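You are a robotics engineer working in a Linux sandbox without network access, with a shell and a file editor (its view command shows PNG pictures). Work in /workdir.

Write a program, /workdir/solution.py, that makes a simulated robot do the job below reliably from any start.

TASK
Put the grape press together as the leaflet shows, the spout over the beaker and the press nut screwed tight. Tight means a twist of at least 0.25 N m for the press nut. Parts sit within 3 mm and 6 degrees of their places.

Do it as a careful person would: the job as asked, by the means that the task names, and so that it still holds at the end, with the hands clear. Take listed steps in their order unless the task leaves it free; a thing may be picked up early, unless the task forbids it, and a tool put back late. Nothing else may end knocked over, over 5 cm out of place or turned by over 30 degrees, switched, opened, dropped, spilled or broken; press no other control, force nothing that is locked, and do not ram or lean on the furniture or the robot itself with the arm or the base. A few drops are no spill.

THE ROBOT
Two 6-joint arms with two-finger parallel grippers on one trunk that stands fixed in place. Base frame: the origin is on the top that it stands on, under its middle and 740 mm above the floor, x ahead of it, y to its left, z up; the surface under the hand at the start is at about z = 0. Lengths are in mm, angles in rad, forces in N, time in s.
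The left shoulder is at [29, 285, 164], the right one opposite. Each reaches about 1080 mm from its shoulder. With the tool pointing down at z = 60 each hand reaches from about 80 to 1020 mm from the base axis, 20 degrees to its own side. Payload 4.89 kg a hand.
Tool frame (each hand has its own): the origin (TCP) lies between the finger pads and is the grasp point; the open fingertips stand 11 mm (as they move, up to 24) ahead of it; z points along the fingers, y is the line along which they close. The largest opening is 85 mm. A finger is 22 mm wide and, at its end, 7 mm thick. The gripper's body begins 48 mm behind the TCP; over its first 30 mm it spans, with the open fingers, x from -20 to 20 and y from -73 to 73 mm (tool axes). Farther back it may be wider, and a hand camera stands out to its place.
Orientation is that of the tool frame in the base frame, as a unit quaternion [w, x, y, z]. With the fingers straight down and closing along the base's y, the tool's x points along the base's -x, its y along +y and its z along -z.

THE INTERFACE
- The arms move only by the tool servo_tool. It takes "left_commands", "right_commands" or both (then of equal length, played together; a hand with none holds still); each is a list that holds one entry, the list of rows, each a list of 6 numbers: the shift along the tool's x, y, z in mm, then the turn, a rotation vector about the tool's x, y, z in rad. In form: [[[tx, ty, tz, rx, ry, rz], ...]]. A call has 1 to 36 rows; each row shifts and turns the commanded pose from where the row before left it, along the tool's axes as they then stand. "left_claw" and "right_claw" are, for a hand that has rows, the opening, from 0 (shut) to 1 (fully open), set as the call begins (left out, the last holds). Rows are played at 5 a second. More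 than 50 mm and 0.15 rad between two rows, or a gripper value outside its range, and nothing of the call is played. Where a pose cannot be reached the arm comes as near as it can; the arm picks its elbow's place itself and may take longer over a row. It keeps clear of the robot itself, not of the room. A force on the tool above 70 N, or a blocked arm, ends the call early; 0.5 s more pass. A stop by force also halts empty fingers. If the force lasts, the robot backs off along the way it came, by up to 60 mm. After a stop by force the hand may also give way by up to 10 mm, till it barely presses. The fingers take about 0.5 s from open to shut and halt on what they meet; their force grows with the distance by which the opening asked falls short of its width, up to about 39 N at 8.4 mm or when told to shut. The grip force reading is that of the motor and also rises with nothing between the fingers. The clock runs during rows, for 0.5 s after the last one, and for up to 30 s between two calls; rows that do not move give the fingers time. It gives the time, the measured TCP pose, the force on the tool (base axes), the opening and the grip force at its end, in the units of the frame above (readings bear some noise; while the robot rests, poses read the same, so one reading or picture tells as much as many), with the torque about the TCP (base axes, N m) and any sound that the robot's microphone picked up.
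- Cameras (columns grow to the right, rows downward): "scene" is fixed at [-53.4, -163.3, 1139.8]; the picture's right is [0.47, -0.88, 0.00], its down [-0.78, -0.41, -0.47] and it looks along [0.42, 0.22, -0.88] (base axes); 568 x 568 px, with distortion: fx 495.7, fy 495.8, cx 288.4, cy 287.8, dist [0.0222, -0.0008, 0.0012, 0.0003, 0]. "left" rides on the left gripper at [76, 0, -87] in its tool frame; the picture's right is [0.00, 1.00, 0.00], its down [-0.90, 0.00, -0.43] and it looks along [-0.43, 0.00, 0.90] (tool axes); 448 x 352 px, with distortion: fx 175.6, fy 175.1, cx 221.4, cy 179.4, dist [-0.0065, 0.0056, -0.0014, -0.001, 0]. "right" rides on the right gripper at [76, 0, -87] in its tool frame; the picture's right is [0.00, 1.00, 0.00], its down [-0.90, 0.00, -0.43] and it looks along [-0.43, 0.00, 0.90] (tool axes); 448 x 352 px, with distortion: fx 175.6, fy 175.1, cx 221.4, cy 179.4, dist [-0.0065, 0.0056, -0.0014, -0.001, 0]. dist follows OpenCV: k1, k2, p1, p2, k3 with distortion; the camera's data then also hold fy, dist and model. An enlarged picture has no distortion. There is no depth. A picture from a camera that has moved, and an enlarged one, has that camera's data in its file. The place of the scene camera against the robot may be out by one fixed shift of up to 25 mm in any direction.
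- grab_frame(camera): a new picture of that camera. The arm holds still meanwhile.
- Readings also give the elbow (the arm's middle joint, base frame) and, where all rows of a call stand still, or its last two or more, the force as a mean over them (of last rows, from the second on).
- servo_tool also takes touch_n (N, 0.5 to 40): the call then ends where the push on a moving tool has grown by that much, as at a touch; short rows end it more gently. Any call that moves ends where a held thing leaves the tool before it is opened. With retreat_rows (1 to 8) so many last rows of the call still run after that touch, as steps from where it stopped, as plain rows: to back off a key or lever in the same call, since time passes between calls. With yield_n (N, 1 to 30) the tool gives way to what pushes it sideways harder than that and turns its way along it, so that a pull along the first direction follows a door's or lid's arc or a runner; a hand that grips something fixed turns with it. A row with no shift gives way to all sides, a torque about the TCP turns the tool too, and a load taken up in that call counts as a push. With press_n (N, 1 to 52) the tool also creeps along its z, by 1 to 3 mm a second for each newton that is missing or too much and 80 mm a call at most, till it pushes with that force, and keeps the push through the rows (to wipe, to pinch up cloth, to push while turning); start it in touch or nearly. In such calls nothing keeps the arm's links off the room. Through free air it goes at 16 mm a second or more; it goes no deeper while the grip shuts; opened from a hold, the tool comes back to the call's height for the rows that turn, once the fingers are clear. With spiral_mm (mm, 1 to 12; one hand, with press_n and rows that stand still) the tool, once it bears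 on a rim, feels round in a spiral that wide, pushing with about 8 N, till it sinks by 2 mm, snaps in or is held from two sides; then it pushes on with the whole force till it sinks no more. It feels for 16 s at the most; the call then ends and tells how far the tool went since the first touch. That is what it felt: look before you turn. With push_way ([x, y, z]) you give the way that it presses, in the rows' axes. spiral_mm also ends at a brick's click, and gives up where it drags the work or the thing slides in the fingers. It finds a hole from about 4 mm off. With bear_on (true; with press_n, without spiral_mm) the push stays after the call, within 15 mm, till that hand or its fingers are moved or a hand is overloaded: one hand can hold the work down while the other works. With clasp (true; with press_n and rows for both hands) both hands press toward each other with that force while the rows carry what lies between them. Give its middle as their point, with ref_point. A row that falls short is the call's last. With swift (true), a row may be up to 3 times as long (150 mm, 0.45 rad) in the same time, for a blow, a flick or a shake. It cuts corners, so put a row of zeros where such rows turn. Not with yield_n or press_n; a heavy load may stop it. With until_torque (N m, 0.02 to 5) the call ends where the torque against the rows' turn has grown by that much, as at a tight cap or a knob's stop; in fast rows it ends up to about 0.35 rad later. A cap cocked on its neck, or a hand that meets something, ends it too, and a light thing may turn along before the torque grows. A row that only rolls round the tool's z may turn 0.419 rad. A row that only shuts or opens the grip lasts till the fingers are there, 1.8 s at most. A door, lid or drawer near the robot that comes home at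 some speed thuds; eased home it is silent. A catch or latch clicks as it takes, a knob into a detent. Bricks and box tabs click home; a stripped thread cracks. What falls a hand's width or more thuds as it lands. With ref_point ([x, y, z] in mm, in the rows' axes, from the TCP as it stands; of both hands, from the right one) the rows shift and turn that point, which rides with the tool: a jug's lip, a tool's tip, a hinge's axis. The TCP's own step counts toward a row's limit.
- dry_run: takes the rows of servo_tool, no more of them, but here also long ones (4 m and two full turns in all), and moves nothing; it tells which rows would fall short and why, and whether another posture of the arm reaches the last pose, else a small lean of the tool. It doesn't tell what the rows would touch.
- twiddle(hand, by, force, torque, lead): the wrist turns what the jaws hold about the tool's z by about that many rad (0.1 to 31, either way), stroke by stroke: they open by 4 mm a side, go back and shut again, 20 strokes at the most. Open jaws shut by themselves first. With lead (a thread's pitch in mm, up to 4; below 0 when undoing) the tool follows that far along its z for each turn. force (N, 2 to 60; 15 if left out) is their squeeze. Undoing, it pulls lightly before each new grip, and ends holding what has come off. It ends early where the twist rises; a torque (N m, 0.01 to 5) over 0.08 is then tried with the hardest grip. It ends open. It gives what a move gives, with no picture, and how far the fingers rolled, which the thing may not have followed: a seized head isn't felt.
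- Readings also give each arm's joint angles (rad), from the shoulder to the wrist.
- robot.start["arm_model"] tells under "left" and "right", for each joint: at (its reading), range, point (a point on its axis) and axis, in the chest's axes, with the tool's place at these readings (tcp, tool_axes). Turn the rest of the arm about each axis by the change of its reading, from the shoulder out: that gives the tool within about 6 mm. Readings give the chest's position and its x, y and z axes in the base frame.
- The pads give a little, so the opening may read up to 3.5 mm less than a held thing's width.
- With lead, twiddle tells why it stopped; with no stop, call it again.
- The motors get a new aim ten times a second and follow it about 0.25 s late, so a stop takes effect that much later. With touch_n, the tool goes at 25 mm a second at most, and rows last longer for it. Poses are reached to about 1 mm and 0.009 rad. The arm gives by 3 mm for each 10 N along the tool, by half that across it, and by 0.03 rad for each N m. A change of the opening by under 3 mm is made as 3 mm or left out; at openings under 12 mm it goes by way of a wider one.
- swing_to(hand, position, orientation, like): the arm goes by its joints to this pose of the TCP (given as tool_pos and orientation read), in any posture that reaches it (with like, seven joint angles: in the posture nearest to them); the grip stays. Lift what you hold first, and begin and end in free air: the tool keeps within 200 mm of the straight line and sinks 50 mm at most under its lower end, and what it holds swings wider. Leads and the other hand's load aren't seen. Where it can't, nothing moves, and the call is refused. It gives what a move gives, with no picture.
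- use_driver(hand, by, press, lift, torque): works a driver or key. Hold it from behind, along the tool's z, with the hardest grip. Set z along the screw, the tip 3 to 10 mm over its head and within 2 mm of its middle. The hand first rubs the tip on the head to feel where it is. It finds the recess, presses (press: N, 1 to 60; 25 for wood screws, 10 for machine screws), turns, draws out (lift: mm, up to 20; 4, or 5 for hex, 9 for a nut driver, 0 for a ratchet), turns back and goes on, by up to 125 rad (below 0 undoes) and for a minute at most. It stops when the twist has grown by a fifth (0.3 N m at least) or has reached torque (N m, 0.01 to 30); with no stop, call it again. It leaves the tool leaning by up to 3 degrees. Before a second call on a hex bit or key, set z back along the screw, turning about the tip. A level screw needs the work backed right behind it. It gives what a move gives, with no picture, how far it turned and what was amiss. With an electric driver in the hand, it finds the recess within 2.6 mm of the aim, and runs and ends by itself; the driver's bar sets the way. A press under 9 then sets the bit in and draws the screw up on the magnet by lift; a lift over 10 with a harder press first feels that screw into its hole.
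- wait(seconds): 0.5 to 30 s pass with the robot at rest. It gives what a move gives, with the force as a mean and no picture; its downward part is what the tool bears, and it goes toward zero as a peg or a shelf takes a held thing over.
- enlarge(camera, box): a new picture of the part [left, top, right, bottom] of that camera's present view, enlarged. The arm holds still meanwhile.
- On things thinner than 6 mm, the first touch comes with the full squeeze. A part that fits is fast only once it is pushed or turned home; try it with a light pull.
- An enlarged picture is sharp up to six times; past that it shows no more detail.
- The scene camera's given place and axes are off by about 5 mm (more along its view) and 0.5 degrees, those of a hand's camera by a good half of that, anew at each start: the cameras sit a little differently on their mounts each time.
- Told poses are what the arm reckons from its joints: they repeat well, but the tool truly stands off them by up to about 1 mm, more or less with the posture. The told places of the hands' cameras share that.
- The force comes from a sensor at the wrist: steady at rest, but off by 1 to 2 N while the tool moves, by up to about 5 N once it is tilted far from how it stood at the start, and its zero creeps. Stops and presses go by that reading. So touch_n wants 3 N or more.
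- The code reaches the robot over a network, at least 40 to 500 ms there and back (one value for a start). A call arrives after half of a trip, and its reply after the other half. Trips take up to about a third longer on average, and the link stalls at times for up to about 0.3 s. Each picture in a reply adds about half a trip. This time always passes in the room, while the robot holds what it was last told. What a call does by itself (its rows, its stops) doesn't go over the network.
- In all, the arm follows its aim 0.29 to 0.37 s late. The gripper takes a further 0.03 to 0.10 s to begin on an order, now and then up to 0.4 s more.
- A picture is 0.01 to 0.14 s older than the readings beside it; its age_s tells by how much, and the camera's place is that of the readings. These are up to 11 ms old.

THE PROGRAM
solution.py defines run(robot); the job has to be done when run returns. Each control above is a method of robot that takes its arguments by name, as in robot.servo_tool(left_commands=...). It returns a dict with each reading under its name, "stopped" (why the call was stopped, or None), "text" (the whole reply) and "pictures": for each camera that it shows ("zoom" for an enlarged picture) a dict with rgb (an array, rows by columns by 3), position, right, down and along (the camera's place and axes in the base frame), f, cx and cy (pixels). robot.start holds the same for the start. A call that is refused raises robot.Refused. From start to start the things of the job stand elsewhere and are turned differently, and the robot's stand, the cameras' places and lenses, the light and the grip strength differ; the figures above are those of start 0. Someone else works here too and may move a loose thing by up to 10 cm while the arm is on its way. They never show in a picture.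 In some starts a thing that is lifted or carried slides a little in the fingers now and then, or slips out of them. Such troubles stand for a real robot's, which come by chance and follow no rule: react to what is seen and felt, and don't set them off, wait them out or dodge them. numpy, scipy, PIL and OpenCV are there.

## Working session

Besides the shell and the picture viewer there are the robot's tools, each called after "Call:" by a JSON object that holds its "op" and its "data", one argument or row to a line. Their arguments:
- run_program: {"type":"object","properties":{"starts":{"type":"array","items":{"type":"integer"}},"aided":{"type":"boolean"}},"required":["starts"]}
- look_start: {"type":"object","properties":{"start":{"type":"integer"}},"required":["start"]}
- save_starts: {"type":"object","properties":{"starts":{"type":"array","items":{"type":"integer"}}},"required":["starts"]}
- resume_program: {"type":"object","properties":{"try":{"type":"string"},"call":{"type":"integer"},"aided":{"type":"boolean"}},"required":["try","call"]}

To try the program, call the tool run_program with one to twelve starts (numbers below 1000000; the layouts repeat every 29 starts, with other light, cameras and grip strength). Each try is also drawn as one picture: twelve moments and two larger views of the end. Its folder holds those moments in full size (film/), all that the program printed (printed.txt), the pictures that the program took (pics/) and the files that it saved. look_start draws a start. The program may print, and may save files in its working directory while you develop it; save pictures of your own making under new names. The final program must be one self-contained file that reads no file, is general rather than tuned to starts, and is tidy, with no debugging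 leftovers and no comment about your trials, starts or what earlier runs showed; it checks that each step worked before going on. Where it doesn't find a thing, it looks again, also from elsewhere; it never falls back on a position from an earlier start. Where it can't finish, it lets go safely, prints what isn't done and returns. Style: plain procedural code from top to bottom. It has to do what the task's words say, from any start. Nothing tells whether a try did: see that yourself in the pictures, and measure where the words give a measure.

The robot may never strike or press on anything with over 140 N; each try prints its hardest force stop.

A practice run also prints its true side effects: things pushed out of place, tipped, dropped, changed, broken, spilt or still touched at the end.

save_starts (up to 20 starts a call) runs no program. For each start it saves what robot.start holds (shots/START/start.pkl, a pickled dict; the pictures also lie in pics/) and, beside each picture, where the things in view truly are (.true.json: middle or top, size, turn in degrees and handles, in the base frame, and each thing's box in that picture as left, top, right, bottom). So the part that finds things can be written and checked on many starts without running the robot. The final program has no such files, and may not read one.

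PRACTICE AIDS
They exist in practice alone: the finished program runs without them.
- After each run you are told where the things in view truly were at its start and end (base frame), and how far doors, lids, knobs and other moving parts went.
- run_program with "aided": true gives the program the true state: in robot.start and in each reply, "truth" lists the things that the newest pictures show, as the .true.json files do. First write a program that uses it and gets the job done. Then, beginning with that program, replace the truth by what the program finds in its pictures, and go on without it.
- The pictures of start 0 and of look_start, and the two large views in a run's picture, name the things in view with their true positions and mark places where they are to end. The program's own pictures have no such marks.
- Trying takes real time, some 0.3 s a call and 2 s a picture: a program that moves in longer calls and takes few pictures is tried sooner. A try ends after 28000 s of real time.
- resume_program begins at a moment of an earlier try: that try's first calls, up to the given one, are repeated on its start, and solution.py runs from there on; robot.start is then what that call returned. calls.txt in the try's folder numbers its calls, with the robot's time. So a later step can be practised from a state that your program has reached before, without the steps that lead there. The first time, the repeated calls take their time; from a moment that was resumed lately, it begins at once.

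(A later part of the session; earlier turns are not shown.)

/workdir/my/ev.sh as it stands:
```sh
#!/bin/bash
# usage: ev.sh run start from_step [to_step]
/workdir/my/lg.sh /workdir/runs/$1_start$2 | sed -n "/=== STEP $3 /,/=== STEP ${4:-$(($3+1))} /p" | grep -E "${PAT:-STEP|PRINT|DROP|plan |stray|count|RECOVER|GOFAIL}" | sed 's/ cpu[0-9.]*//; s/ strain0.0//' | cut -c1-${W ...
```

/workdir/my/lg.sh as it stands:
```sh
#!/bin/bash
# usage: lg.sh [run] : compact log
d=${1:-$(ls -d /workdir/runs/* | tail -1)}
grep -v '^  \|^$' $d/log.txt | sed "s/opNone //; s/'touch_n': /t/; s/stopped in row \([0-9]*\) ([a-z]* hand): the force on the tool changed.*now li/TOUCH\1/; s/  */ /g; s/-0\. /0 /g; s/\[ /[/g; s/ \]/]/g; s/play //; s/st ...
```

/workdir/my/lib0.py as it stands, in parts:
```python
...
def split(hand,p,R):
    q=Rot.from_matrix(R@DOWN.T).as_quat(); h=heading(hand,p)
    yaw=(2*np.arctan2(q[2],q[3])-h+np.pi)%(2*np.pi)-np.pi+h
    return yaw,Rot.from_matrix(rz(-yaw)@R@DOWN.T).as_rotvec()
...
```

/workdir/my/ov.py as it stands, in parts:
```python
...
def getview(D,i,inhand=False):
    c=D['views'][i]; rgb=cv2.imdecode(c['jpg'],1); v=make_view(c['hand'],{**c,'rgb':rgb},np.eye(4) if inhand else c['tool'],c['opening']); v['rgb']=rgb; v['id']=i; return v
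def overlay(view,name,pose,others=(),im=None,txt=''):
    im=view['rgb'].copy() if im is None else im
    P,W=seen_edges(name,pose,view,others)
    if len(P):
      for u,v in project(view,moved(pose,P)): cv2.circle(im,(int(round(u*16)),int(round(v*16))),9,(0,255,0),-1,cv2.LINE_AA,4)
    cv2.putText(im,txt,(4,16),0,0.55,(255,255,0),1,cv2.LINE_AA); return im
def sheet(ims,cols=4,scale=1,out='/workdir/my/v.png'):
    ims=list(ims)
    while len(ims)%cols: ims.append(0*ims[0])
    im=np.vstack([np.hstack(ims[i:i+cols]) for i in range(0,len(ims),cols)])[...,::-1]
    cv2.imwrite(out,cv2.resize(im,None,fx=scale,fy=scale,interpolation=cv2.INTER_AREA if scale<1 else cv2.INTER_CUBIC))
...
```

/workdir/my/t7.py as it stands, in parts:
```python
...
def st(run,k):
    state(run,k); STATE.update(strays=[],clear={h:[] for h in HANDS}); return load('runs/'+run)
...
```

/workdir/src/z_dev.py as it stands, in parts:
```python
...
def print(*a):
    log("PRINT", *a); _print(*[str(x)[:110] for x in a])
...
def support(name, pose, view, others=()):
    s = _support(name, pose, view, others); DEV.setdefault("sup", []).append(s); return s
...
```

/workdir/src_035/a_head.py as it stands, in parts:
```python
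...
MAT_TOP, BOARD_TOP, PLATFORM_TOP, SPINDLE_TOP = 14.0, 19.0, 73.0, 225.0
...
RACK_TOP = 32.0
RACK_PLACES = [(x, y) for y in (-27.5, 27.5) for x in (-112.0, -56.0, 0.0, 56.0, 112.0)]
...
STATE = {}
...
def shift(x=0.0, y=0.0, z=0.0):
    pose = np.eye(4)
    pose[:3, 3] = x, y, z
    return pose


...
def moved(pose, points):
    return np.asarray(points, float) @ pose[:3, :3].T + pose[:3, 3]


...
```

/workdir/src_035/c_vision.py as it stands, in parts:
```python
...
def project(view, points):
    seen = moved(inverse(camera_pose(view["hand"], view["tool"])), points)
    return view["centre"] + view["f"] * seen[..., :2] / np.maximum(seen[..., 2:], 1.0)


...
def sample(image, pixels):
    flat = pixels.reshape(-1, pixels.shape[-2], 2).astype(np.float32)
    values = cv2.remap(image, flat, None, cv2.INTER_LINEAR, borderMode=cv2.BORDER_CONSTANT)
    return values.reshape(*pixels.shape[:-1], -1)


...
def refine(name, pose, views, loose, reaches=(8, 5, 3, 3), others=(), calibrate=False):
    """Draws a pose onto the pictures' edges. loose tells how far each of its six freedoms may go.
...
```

View /workdir/my/v.png

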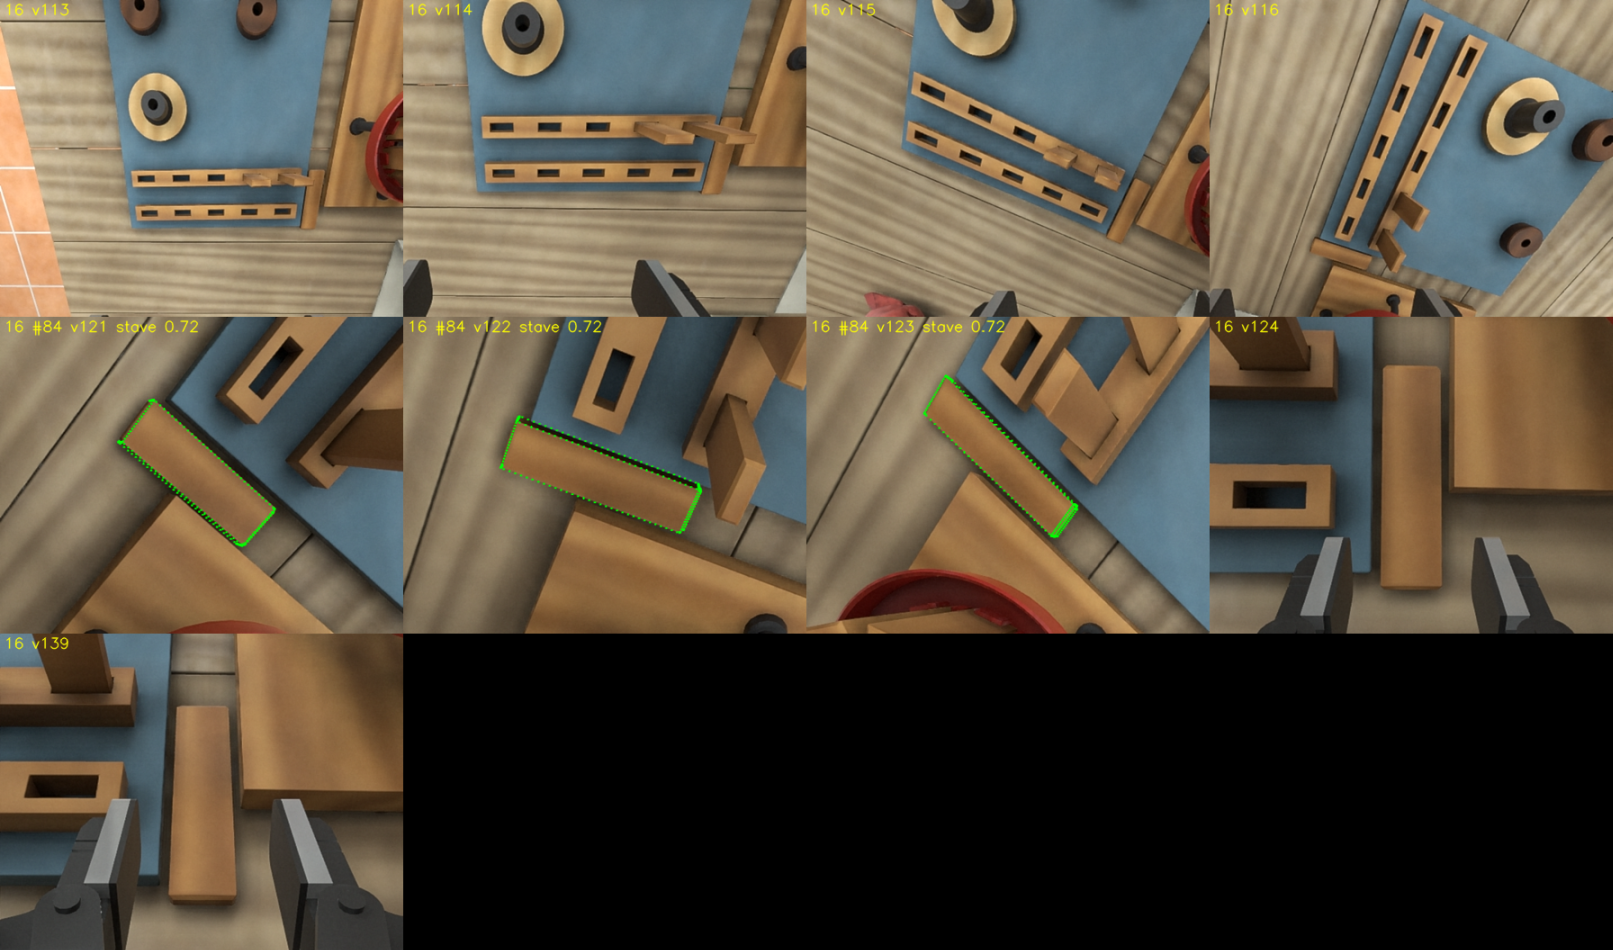

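```bash
cd /workdir && PAT="STEP|PRINT|DROP|plan |stray_|count|RECOVER|GOFAIL|fit#[0-9]* pan" my/ev.sh 035 30 2; W=330 PAT="STEP|PRINT|DROP|plan |stray_|count|GOFAIL" my/ev.sh 035 30 10
```

```text
[91 t134] === STEP 2 pan 0
[96 t141] fit#11 pan v[33] s0.79 [432.4 408.2 13.6] tilt0.1 d[-0.3 -9.9 -0.4] rv[0.1 -0.1 18.3]
[99 t144] fit#12 pan v[33, 34] s0.72 [432.6 408.3 14.9] tilt0.6 d[0.3 0 1.3] rv[0.2 0.6 0.]
[99 t144] fit#13 pan v[33, 34] s0.78 [432.6 408.3 14.6] tilt0.9 d[-0.1 -0.1 -0.3] rv[0.2 0.7 -0.2]
[101 t144] plan left pan c1.5 dry2 at[369.5 453.6 47.1] z[0 0. -1.] roll-0.4 strain0.1 put[435.3 133.3 105.] z[0 0. -1.] roll0.2
[104 t149] fit#14 pan v[35] s0.11 [430.3 410.2 14.2] tilt0.9 d[-1.8 -2.2 -0.4] rv[0.8 0. -2.4]
[104 t149] PRINT pan: the pan is no longer where it was
[104 t149] RECOVER left pan 13.2 [370.1 453.3 97.4] from None
[113 t160] fit#16 pan v[36, 38] s0.14 [390. 69.8 78.2] tilt4.2 d[-0.6 0.1 4.6] rv[4. 1.6 1.7]
[113 t160] fit#17 pan v[36, 38] s0.12 [389. 69.8 82.3] tilt3.1 d[-0.2 1. 4.1] rv[1.1 -1.3 0.2]
[118 t167] fit#18 pan v[40] s0.77 [343.8 413.8 13.9] tilt0.4 d[-10.1 -1.8 -0.1] rv[-0.4 0 18.2]
[121 t170] fit#19 pan v[40, 41] s0.67 [344.2 413.9 16.4] tilt0.9 d[0.5 0. 2.5] rv[-0.2 0.7 0]
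[121 t170] fit#20 pan v[40, 41] s0.74 [344.1 414.1 15.9] tilt0.7 d[-0.2 -0.1 -0.5] rv[-0.1 1. -0.2]
[123 t170] plan left pan c1.3 dry2 at[407.5 368. 46.5] z[0 0. -1.] roll-0.7 put[343.8 6.9 105.1] z[0 0. -1.] roll-0.1
[126 t176] fit#21 pan v[42] s0.83 [345.5 414.8 14.5] tilt0.4 d[-0.7 1.4 -1.4] rv[0.3 -0.4 0.4]
[135 t191] fit#22 pan inhand v[43] s0.71 [-0.4 75.2 33.9] tilt178.9 d[1.3 2.5 -2.4] rv[0.6 -0.9 -0.9]
[144 t214] fit#24 pan inhand v[45] s0.31 [2.3 70.9 53.2] tilt169.2 d[6. 4.4 -21.7] rv[5.4 -9.4 0.3]
[144 t214] fit#25 pan inhand v[45] s0.68 [-1.1 68.1 57.6] tilt165.5 d[20.4 -2.6 -21.8] rv[-4.7 -30.6 3.3]
[144 t214] PRINT pan: the pan has turned or slid in the fingers
[144 t214] RECOVER left pan load 5.6 [344.3 6.9 293.4] from [345.5 414.8 14.5]
[158 t237] fit#27 pan v[46, 48] s0.14 [391. 71.2 75.] tilt1.9 d[-1.1 -1.5 1.4] rv[-1.7 1.1 32.1]
[158 t237] fit#28 pan v[46, 48] s0.15 [390.9 72.3 77.4] tilt5.6 d[1.2 0.1 2.4] rv[-3.6 -1.7 -2.4]
[163 t245] fit#29 pan v[50] s0.77 [347.4 413.7 13.6] tilt0.3 d[2.9 5.1 -0.4] rv[-0.2 -0.2 17.2]
[166 t248] fit#30 pan v[50, 51] s0.74 [347.5 413.6 14.3] tilt0.4 d[0. -0.1 0.7] rv[0.3 0.5 0.]
[166 t248] fit#31 pan v[50, 51] s0.80 [347.5 413.7 14.] tilt0.6 d[-0.1 0 -0.3] rv[0.3 0.6 -0.1]
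[168 t248] plan left pan c1.6 dry2 at[425.5 412.2 45.4] z[0 0. -1.] roll-1.2 put[389.7 -7.9 105.] z[0 0. -1.] roll-0.7
[171 t256] fit#32 pan v[52] s0.80 [347.9 414.2 14.7] tilt0.3 d[-0.5 0.4 0.7] rv[0.1 -0.8 -0.1]
[180 t272] fit#33 pan inhand v[53] s0.63 [-2.3 75.2 34.1] tilt178.1 d[-2.3 2.8 -2.6] rv[1.8 0.5 -1.2]
[180 t272] fit#34 pan inhand v[53] s0.63 [-2.3 75.2 34.2] tilt178.1 d[5.8 2.8 -1.8] rv[2.1 -28.2 -0.7]
[198 t304] fit#37 pan v[55, 57] s0.70 [389.3 67.9 74.3] tilt0.2 d[-0.5 2.1 0.8] rv[0. 0.2 17.7]
[198 t304] fit#38 pan v[55, 57] s0.70 [389.3 67.9 74.3] tilt0.2 d[0 0 -0.] rv[0 0. 0.]
[198 t304] === STEP 3 strainer 0
[412 t638] === STEP 10 stave 6
[414 t638] plan right stave c3.1 dry2 at[471.5 -262.9 126.5] z[0 0 -1.] roll1.6 put[432.4 98.3 191.6] z[0. 0 -1.] roll-1.4
[424 t662] DROP stave row 19 of 34 [458.3 -62.2 303.3]
[425 t663] PRINT stave: dropped for a test
[446 t688] count 1 fitted 6 v 108 0.19 0.66
[466 t713] stray_near [456.4 -36.4] [510.2 -71. 34.3] tilt90 wide-0.01 [0.73, 0.67, 0.62]
[468 t713] plan right stave STOPGAP c14.1 dry2 at[492.7 -40.7 55.4] z[0 0 -1.] roll-1.6 put[384.8 -156.6 39.6] z[0. 0. -1.] roll-0.2
[501 t773] count 0 fitted 6 v 123 
[521 t797] stray_near [385.5 -156.5] [356.2 -173.5 19.] tilt90 wide-0.00 [0.81, 0.82, 0.63]
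[525 t806] plan right stave STOPGAP c10.0 dry4 at[373.5 -163.8 42.2] z[-0.5 -0.3 -0.8] roll-0.1 put[433.9 -97.8 83.6] z[0.8 0.1 -0.5] roll0.4
[547 t848] GOFAIL from [433.9 -97.9 113.2] rv[-5.5 122.9 2.5] via [array([430.5, -95.8, 95.5])] at [433.4 -88.4 117.8] rv[-4.8 108.7 2.7] [0.738, 0.675, 0.0, 2.433, 4.273, 2.189, 0.236] time_s: 848.2 | left_tool_pos: [599.2, 339.8, 439.5] | left_orientation: [0.001, -0.045, 0.999, -0.001] | left_wrist_force: [0.1, -0.2, 0.1] | l
[547 t848] PRINT stave: the right hand was stopped in row 4 (right hand): the arm was blocked (forearm on something outside); the commanded pose is now the measured one
[573 t887] count 0 fitted 6 v 140 0.28
[593 t911] stray_near [373.6 -164.5] [355.1 -175.8 19.6] tilt90 wide0.00 [0.81, 0.79, 0.61]
[599 t922] plan left stave STOPGAP c10.1 dry6 at[317.9 -197.1 42.6] z[0.3 0.2 -0.9] roll1.5 put[395.5 255.3 41.8] z[0.3 0.2 -0.9] roll2.4
[633 t980] count 0 fitted 6 v 155 0.26
[654 t1008] stray_near [395.8 254.8] [432. 274.6 18.8] tilt90 wide-0.02 [0.78, 0.74, 0.76]
[661 t1008] plan left stave STOPGAP c9.8 dry7 at[421.1 268. 42.] z[0.3 0.2 -0.9] roll-0.7 put[342.3 -173.8 41.8] z[0.3 0 -0.9] roll-1.0
[696 t1072] count 0 fitted 6 v 170 0.26
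[716 t1096] stray_near [342.3 -173.1] [355.2 -173.7 19.6] tilt90 wide-0.00 [0.68, 0.8, 0.79]
[720 t1108] plan left stave STOPGAP c9.8 dry4 at[350.8 -173.7 42.] z[0.7 0 -0.8] roll2.1 put[498.8 -204.6 68.6] z[0.7 0.1 -0.7] roll-0.9
[733 t1135] PRINT stave: the stave is not seen in the fingers
[742 t1157] GOFAIL from [349.4 -172.9 73.6] rv[168.9 0.2 62.1] via [array([349.1, -173.1, 295.])] at [349.6 -172.7 72.7] rv[168.9 0.2 62.3] [1.129, 0.595, 0.0, 1.82, 2.765, 2.197, -2.126] time_s: 1157.3 | left_tool_pos: [349.6, -172.7, 72.7] | left_orientation: [0.0, 0.938, 0.001, 0.346] | left_wrist_force: [-0.6, 0.3, -0.6] | l
[742 t1157] PRINT stave: the left hand cannot reach that far
[762 t1184] count 0 fitted 6 v 186 0.28
[782 t1209] stray_near [349.1 -173.1] [355.1 -173.6 18.6] tilt90 wide0.00 [0.84, 0.75, 0.79]
[788 t1221] plan left stave STOPGAP c10.1 dry6 at[312.4 -173.6 41.8] z[0.3 0. -0.9] roll2.1 put[392.5 297.4 41.8] z[0 -0.3 -0.9] roll-1.3
[867 t1348] count 0 fitted 6 v 219 0.29
[888 t1377] stray_near [393.1 297.5] [392.6 253.4 19.3] tilt90 wide-0.02 [0.78, 0.74, 0.61]
[890 t1377] plan left stave STOPGAP c8.6 dry2 at[392.3 283.2 40.1] z[0. -0.8 -0.6] roll-0.8 put[439.9 -153.6 93.7] z[0.6 0.1 -0.8] roll-1.0
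[928 t1492] PRINT stave: the stave would not go on
[955 t1534] count 0 fitted 6 v 237 0.25
[976 t1562] stray_near [392.5 283.7] [392.3 260. 27.4] tilt90 wide0.02 [0.69, 0.71, 0.72]
[978 t1562] plan left stave STOPGAP c8.0 dry2 at[393.9 309.3 43.5] z[0 -0.7 -0.7] roll-0.9 put[450.2 -208.6 113.1] z[0.7 0.1 -0.7] roll-1.0
[991 t1600] PRINT stave: the stave is not seen in the fingers
[994 t1604] GOFAIL from [449.3 -208.7 143.4] rv[-5.9 131.2 2.5] via [array([449.3, -208.7, 203.])] at [448.5 -208. 143.3] rv[-5.9 131.1 2.4] [1.059, 0.663, 0.0, 1.562, 2.663, 2.327, 0.974] time_s: 1604.2 | left_tool_pos: [448.5, -208.0, 143.3] | left_orientation: [0.413, -0.041, 0.91, 0.017] | left_wrist_force: [-0.6, 0.8, -0.5]
[994 t1604] PRINT stave: the left hand cannot reach that far
[1016 t1632] count 0 fitted 6 v 253 0.35 0.21
[1036 t1657] stray_near [448.5 -208.] [490.6 -152.4 37.1] tilt94 wide0.36 [0.66, 0.69, 0.63]
[1036 t1657] PRINT stave: neither hand can take it
[1057 t1690] count 0 fitted 6 v 267 0.34 0.26
[1076 t1715] stray_near [490.6 -152.4] [490.8 -152.8 38.6] tilt94 wide-0.36 [0.61, 0.71, 0.61]
[1078 t1715] plan right stave STOPGAP c16.1 dry2 at[517.1 -194. 63.8] z[-0.5 0.3 -0.8] roll1.2 put[433.4 -98. 113.9] z[0.8 0.1 -0.5] roll0.4
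[1084 t1733] PRINT stave: the fingers missed the stave
[1105 t1760] count 0 fitted 6 v 282 0.36 0.27
[1125 t1785] stray_near [490.8 -152.8] [490. -151.6 26.5] tilt90 wide-1.00 [0.75, 0.85, 0.69]
[1125 t1785] PRINT stave: neither hand can take it
[1126 t1789] PRINT Stopped: the stave could not be put in its place. Not done: stave, stave, stave, stave, hoop, plate, block, block, washer, nut.
```

View /workdir/runs/035_start30/film.png

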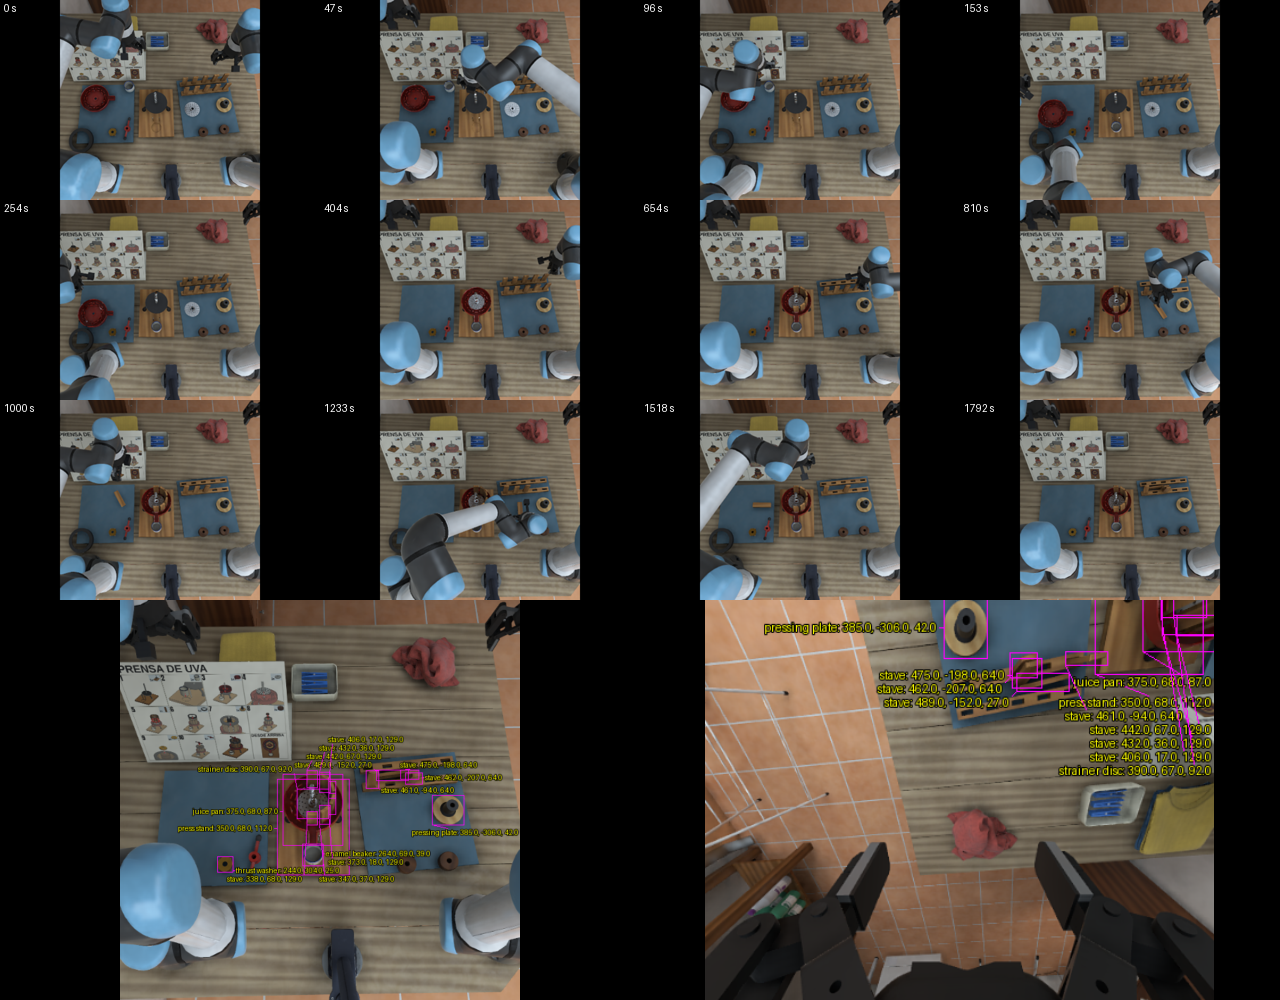

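```bash
cd /workdir && grep -h "count " runs/035_*/log.txt | wc -l; cat > my/t10.py <<'E'
exec(open('/workdir/my/t7.py').read().split("if __name__")[0])
import re
ims=[]
for run,step,v0,true in (('035_start16',4,57,[0,1,2,3,4,6,7,8,9]),('035_start16',11,114,[8,9]),('035_start16',11,129,[8,9]),('035_start30',10,108,[7,8,9]),('035_start30',10,123,[7,8,9]),('034_start5',7,80,[3,4,5,6,7,8,9])):
    D=st(run,step); views=[getview(D,v0+i) for i in range(3)]
    rack=STATE['rack']=max([F for F in D['fits'] if F['name'] in('bars','rack') and F['views'][0]==v0-1],key=lambda F:F['score'])['pose']
    print(run,v0)
    for view in views:
        def brightness(offsets):
            points = [[(x + offset, y, RACK_TOP - MAT_TOP) for offset in offsets] for x, y in RACK_PLACES]
            return sample(view["image"], project(view, moved(STATE["rack"], points)))[..., 0].mean(1)
        print('   dark',brightness((-9,-4,0,4,9))/np.median(brightness((-18,18))))
    slots=[rack@shift(*p) for p in RACK_PLACES]
    for mode in (0,):
      S=[]
      for slot in slots:
        others=[("bars",rack)]
        pose = refine("stave", slot, views, (0.9, 0.9, 0.3, 0.01, 0.01, 0.005), (5, 4, 3), others)
        S.append([support("stave", pose, view, others) for view in views])
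      print('   sup ',*np.array(S).T,sep='\n        ')
    if run=='035_start30' and v0==108:
      for v in views:
        im=overlay(v,'bars',rack); ims.append(im)
sheet(ims,3,1.1)
E
python3 my/t10.py
```

```text
31
035_start16 57
   dark [0.28 0.71 0.66 0.67 0.63 1.11 1.09 0.96 0.86 0.8 ]
   dark [0.23 0.66 0.66 0.66 0.66 0.64 0.71 0.83 1.03 0.94]
   dark [0.3  0.7  0.67 0.64 0.67 0.58 0.54 0.52 0.46 0.52]
   sup 
        [0.32 0.63 0.66 0.74 0.62 0.66 0.6  0.67 0.67 0.64]
        [0.19 0.7  0.75 0.64 0.55 0.74 0.71 0.72 0.59 0.62]
        [0.09 0.7  0.76 0.71 0.74 0.68 0.74 0.82 0.7  0.82]
035_start16 114
   dark [0.24 0.21 0.23 0.22 0.19 0.17 0.17 0.18 0.73 0.61]
   dark [0.19 0.2  0.21 0.19 0.17 0.15 0.15 0.16 0.83 0.75]
   dark [0.22 0.2  0.21 0.2  0.19 0.23 0.23 0.22 0.36 0.37]
   sup 
        [0.31 0.3  0.1  0.15 0.16 0.22 0.22 0.17 0.64 0.63]
        [0.22 0.33 0.19 0.2  0.2  0.22 0.26 0.21 0.62 0.63]
        [0.1  0.04 0.19 0.02 0.16 0.04 0.17 0.07 0.78 0.79]
035_start16 129
   dark [0.3  0.29 0.31 0.24 0.21 0.19 0.18 0.19 0.72 0.62]
   dark [0.2  0.21 0.22 0.2  0.17 0.16 0.15 0.15 0.84 0.75]
   dark [0.19 0.19 0.19 0.18 0.19 0.21 0.2  0.2  0.36 0.38]
   sup 
        [0.33 0.26 0.14 0.12 0.16 0.28 0.26 0.21 0.67 0.63]
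        [0.22 0.32 0.18 0.2  0.22 0.21 0.25 0.23 0.65 0.66]
        [0.08 0.03 0.18 0.01 0.16 0.03 0.15 0.07 0.77 0.8 ]
035_start30 108
   dark [0.27 0.27 0.22 0.21 0.72 0.18 0.17 0.82 0.75 0.7 ]
   dark [0.14 0.18 0.16 0.17 0.83 0.14 0.15 0.65 0.85 0.77]
   dark [0.2  0.2  0.2  0.2  0.85 0.23 0.23 0.42 0.4  0.41]
   sup 
        [0.26 0.27 0.19 0.08 0.16 0.15 0.29 0.57 0.73 0.62]
        [0.37 0.18 0.19 0.18 0.19 0.16 0.31 0.66 0.63 0.59]
        [0.08 0.05 0.16 0.   0.29 0.03 0.16 0.8  0.75 0.76]
035_start30 123
   dark [0.3  0.28 0.22 0.19 0.18 0.16 0.16 0.82 0.71 0.69]
   dark [0.19 0.22 0.2  0.18 0.16 0.13 0.14 0.66 0.85 0.75]
   dark [0.18 0.16 0.15 0.14 0.17 0.2  0.19 0.39 0.36 0.4 ]
   sup 
        [0.25 0.28 0.2  0.15 0.26 0.19 0.31 0.56 0.73 0.61]
        [0.3  0.28 0.23 0.22 0.41 0.13 0.27 0.72 0.66 0.65]
        [0.08 0.06 0.16 0.02 0.17 0.04 0.16 0.81 0.78 0.72]
034_start5 80
   dark [0.24 0.26 0.25 0.64 0.64 0.78 0.82 0.85 0.94 0.84]
   dark [0.28 0.27 0.25 0.64 0.57 1.04 1.   0.85 0.76 0.7 ]
   dark [0.26 0.22 0.21 0.63 0.67 0.57 0.57 0.55 0.45 0.47]
   sup 
        [0.13 0.14 0.09 0.64 0.57 0.76 0.71 0.67 0.66 0.59]
        [0.28 0.37 0.26 0.64 0.62 0.62 0.55 0.62 0.69 0.65]
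        [0.19 0.19 0.19 0.7  0.72 0.74 0.78 0.72 0.76 0.69]
```

View /workdir/my/v.png

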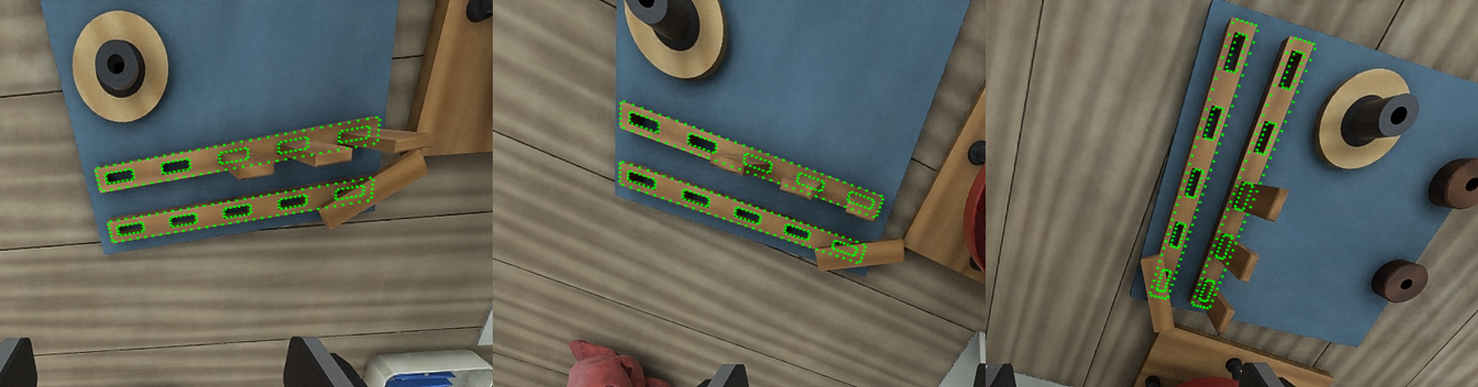

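```bash
cd /workdir && for f in runs/03[0-5]_*/log.txt; do grep -a "play.*held thing left" $f | sed "s|^|$(echo $f | cut -d/ -f2) |; s/stopped in//; s/(.* hand): the held.*//; s/ F\[.*g[0-9.]* / /; s/opNone//; s/  */ /g" | while read l; do c=$(echo $l | grep -o "\[[0-9]* t" | tr -d '[t '); n=$(awk -v c=$c 'match($0,/^\[([0-9]+) /,m){ if(m[1]<=c && $0~/ plan /) p=$5" "$0 } END{print p}' $f 2>/dev/null| cut -d' ' -f1); echo "$l $(grep -a -A3 "^\[$c t" $f | grep -ao 'PRINT [a-z]*' | head -1)"; done; done; grep -a -h "not seen in the fingers\|turned or slid" runs/03[3-5]_*/printed.txt | sort | uniq -c; PAT="PRINT|DROP|plan |stray_|count|GOFAIL|inhand"; export PAT; for s in 35 36; do echo $s; my/lg.sh runs/035_start$s | sed -n '/DROP stave/,/=== STEP/p' | grep -E "$PAT" | sed 's/ cpu[0-9.]*//; s/ strain0.0//' | cut -c1-170; done
```

```text
030_start34 [154 t263] play left n14 {} -> [406.6 -23.8 242.4] row 9 PRINT pan
031_start68 [130 t178] play left n5 {} -> [358.5 486.4 74.4] row 5 PRINT pan
031_start75 [92 t148] play left n11 {} -> [224. 133. 287.6] row 11 PRINT beaker
031_start78 [275 t383] play right n4 {} -> [ 330.5 -129.1 164. ] row 4 PRINT strainer
031_start78 [764 t1091] play right n1 op0.0 {} -> [237.7 318.9 50.7] row 1 PRINT washer
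031_start78 [808 t1154] play right n5 {} -> [243. 314.5 70.5] row 5 PRINT washer
031_start78 [891 t1271] play left n5 {} -> [356.5 235.1 73.2] row 5 PRINT nut
031_start78 [921 t1315] play left n5 {} -> [348. 225.5 73.9] row 5 PRINT nut
031_start81 [185 t257] play right n19 {} -> [ 219.2 -138.2 217.3] row 4 PRINT strainer
031_start81 [214 t293] play right n5 {} -> [ 209.2 -158.4 68.6] row 5 PRINT strainer
031_start81 [438 t618] play right n31 {} -> [ 407.5 -169.2 365. ] row 13 PRINT stave
031_start86 [640 t913] play right n5 {} -> [247.8 355.6 70.8] row 5 PRINT washer
031_start86 [727 t1034] play left n6 {} -> [318.4 264. 236.8] row 6 PRINT nut
033_start100 [258 t388] play right n14 {} -> [426.4 -17.7 326.7] row 11 PRINT stave
033_start100 [1262 t2315] play right n7 {} -> [ 514.6 -199.4 236.9] row 5 PRINT stave
033_start100 [1463 t2720] play right n7 {} -> [ 538. -177.2 224.7] row 5 PRINT stave
033_start68 [100 t128] play left n7 {} -> [356.1 486.9 280.2] row 6 PRINT pan
033_start68 [381 t511] play right n5 {} -> [ 458.5 -274.6 274. ] row 5 PRINT stave
033_start75 [142 t229] play right n3 {} -> [285.1 -69.9 136.6] row 3 PRINT strainer
033_start75 [677 t1078] play left n3 {} -> [287.3 290.2 136.4] row 3 PRINT nut
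033_start83 [172 t281] play right n24 {} -> [ 389.9 -180.5 307.1] row 15 PRINT stave
033_start86 [456 t701] play right n21 {} -> [ 410.2 -208.8 283. ] row 18 PRINT stave
035_start33 [182 t265] play right n3 {} -> [ 327.9 -127.8 137.7] row 3 PRINT strainer
035_start33 [213 t305] play right n3 {} -> [ 330.9 -121.8 137.6] row 3 PRINT strainer
035_start33 [784 t1109] play left n3 {} -> [362.2 258.4 135.7] row 3 PRINT nut
      1 beaker: the beaker is not seen in the fingers
      1 pan: the pan has turned or slid in the fingers
      2 stave: the stave is not seen in the fingers
35
[383 t599] DROP stave row 13 of 25 [445.1 33. 334.]
[384 t600] PRINT stave: dropped for a test
[405 t628] count 0 fitted 7 v 97 
[425 t656] stray_near [446.6 70.6] [381.7 -39.6 19.7] tilt90 wide-0.09 [0.54, 0.57, 0.65]
[427 t656] plan right stave STOPGAP c11.2 dry2 at[367.7 -71.5 42.8] z[0.2 0.5 -0.8] roll2.5 put[470.7 -160.2 98.6] z[0.8 0 -0.5] roll0.3
[439 t690] fit#78 stave inhand v[108] s0.80 [58.5 -0.6 67.2] tilt122.7 d[0.6 1.8 -0.7] rv[-0.1 -0.4 4.6]
[449 t722] fit#80 stave inhand v[109] s0.76 [54.5 -0.7 66.8] tilt124.0 d[0.7 3.6 2.9] rv[1.3 -0.5 1.]
[459 t754] fit#82 stave inhand v[110] s0.78 [52.6 -1.2 64.7] tilt123.5 d[1.2 2.9 5.6] rv[0.8 -0.7 -0.9]
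[483 t790] count 0 fitted 7 v 115 0.37
[503 t818] stray_near [466.7 -159.7] [443.8 -104. 63.9] tilt174 wide-0.00 [0.58, 0.72, 0.77]
[505 t818] plan right stave c2.9 dry2 at[450.4 -104.3 126.5] z[-0.1 0. -1.] roll-1.2 put[445.6 183.7 191.5] z[0 0 -1.] roll-2.0
[518 t843] fit#91 stave inhand v[126] s0.83 [-0.5 -1.1 113.7] tilt179.4 d[0.5 -1.1 -0.7] rv[-0.6 0. 0.]
36
[322 t548] DROP stave row 7 of 15 [470. -41.2 291.4]
[323 t549] PRINT stave: dropped for a test
[344 t578] count 5 fitted 4 v 85 0.68 0.63 0.62 0.72 0.61
[364 t610] stray_near [459.3 -12.1] [532.2 9. 5.4] tilt89 wide-0.04 [0.6, 0.61, 0.71]
[367 t622] plan left stave STOPGAP c11.7 dry3 at[544.3 75.9 24.4] z[-0.2 -0.9 -0.5] roll-1.3 put[468.3 -87.6 132.4] z[0.5 0.1 -0.9] roll-0.9
[374 t636] PRINT stave: the fingers met something beside the stave
[395 t668] count 5 fitted 4 v 100 0.72 0.69 0.69 0.71 0.73
[398 t674] plan left stave c4.2 dry3 at[459. -314.2 127.1] z[0. 0. -1.] roll0.5 put[432.3 40.1 191.6] z[0. 0. -1.] roll1.6
[410 t698] fit#68 stave inhand v[104] s0.87 [-0.2 0.5 113.5] tilt179.6 d[0.2 0.5 -0.5] rv[0.3 0.2 0]
```

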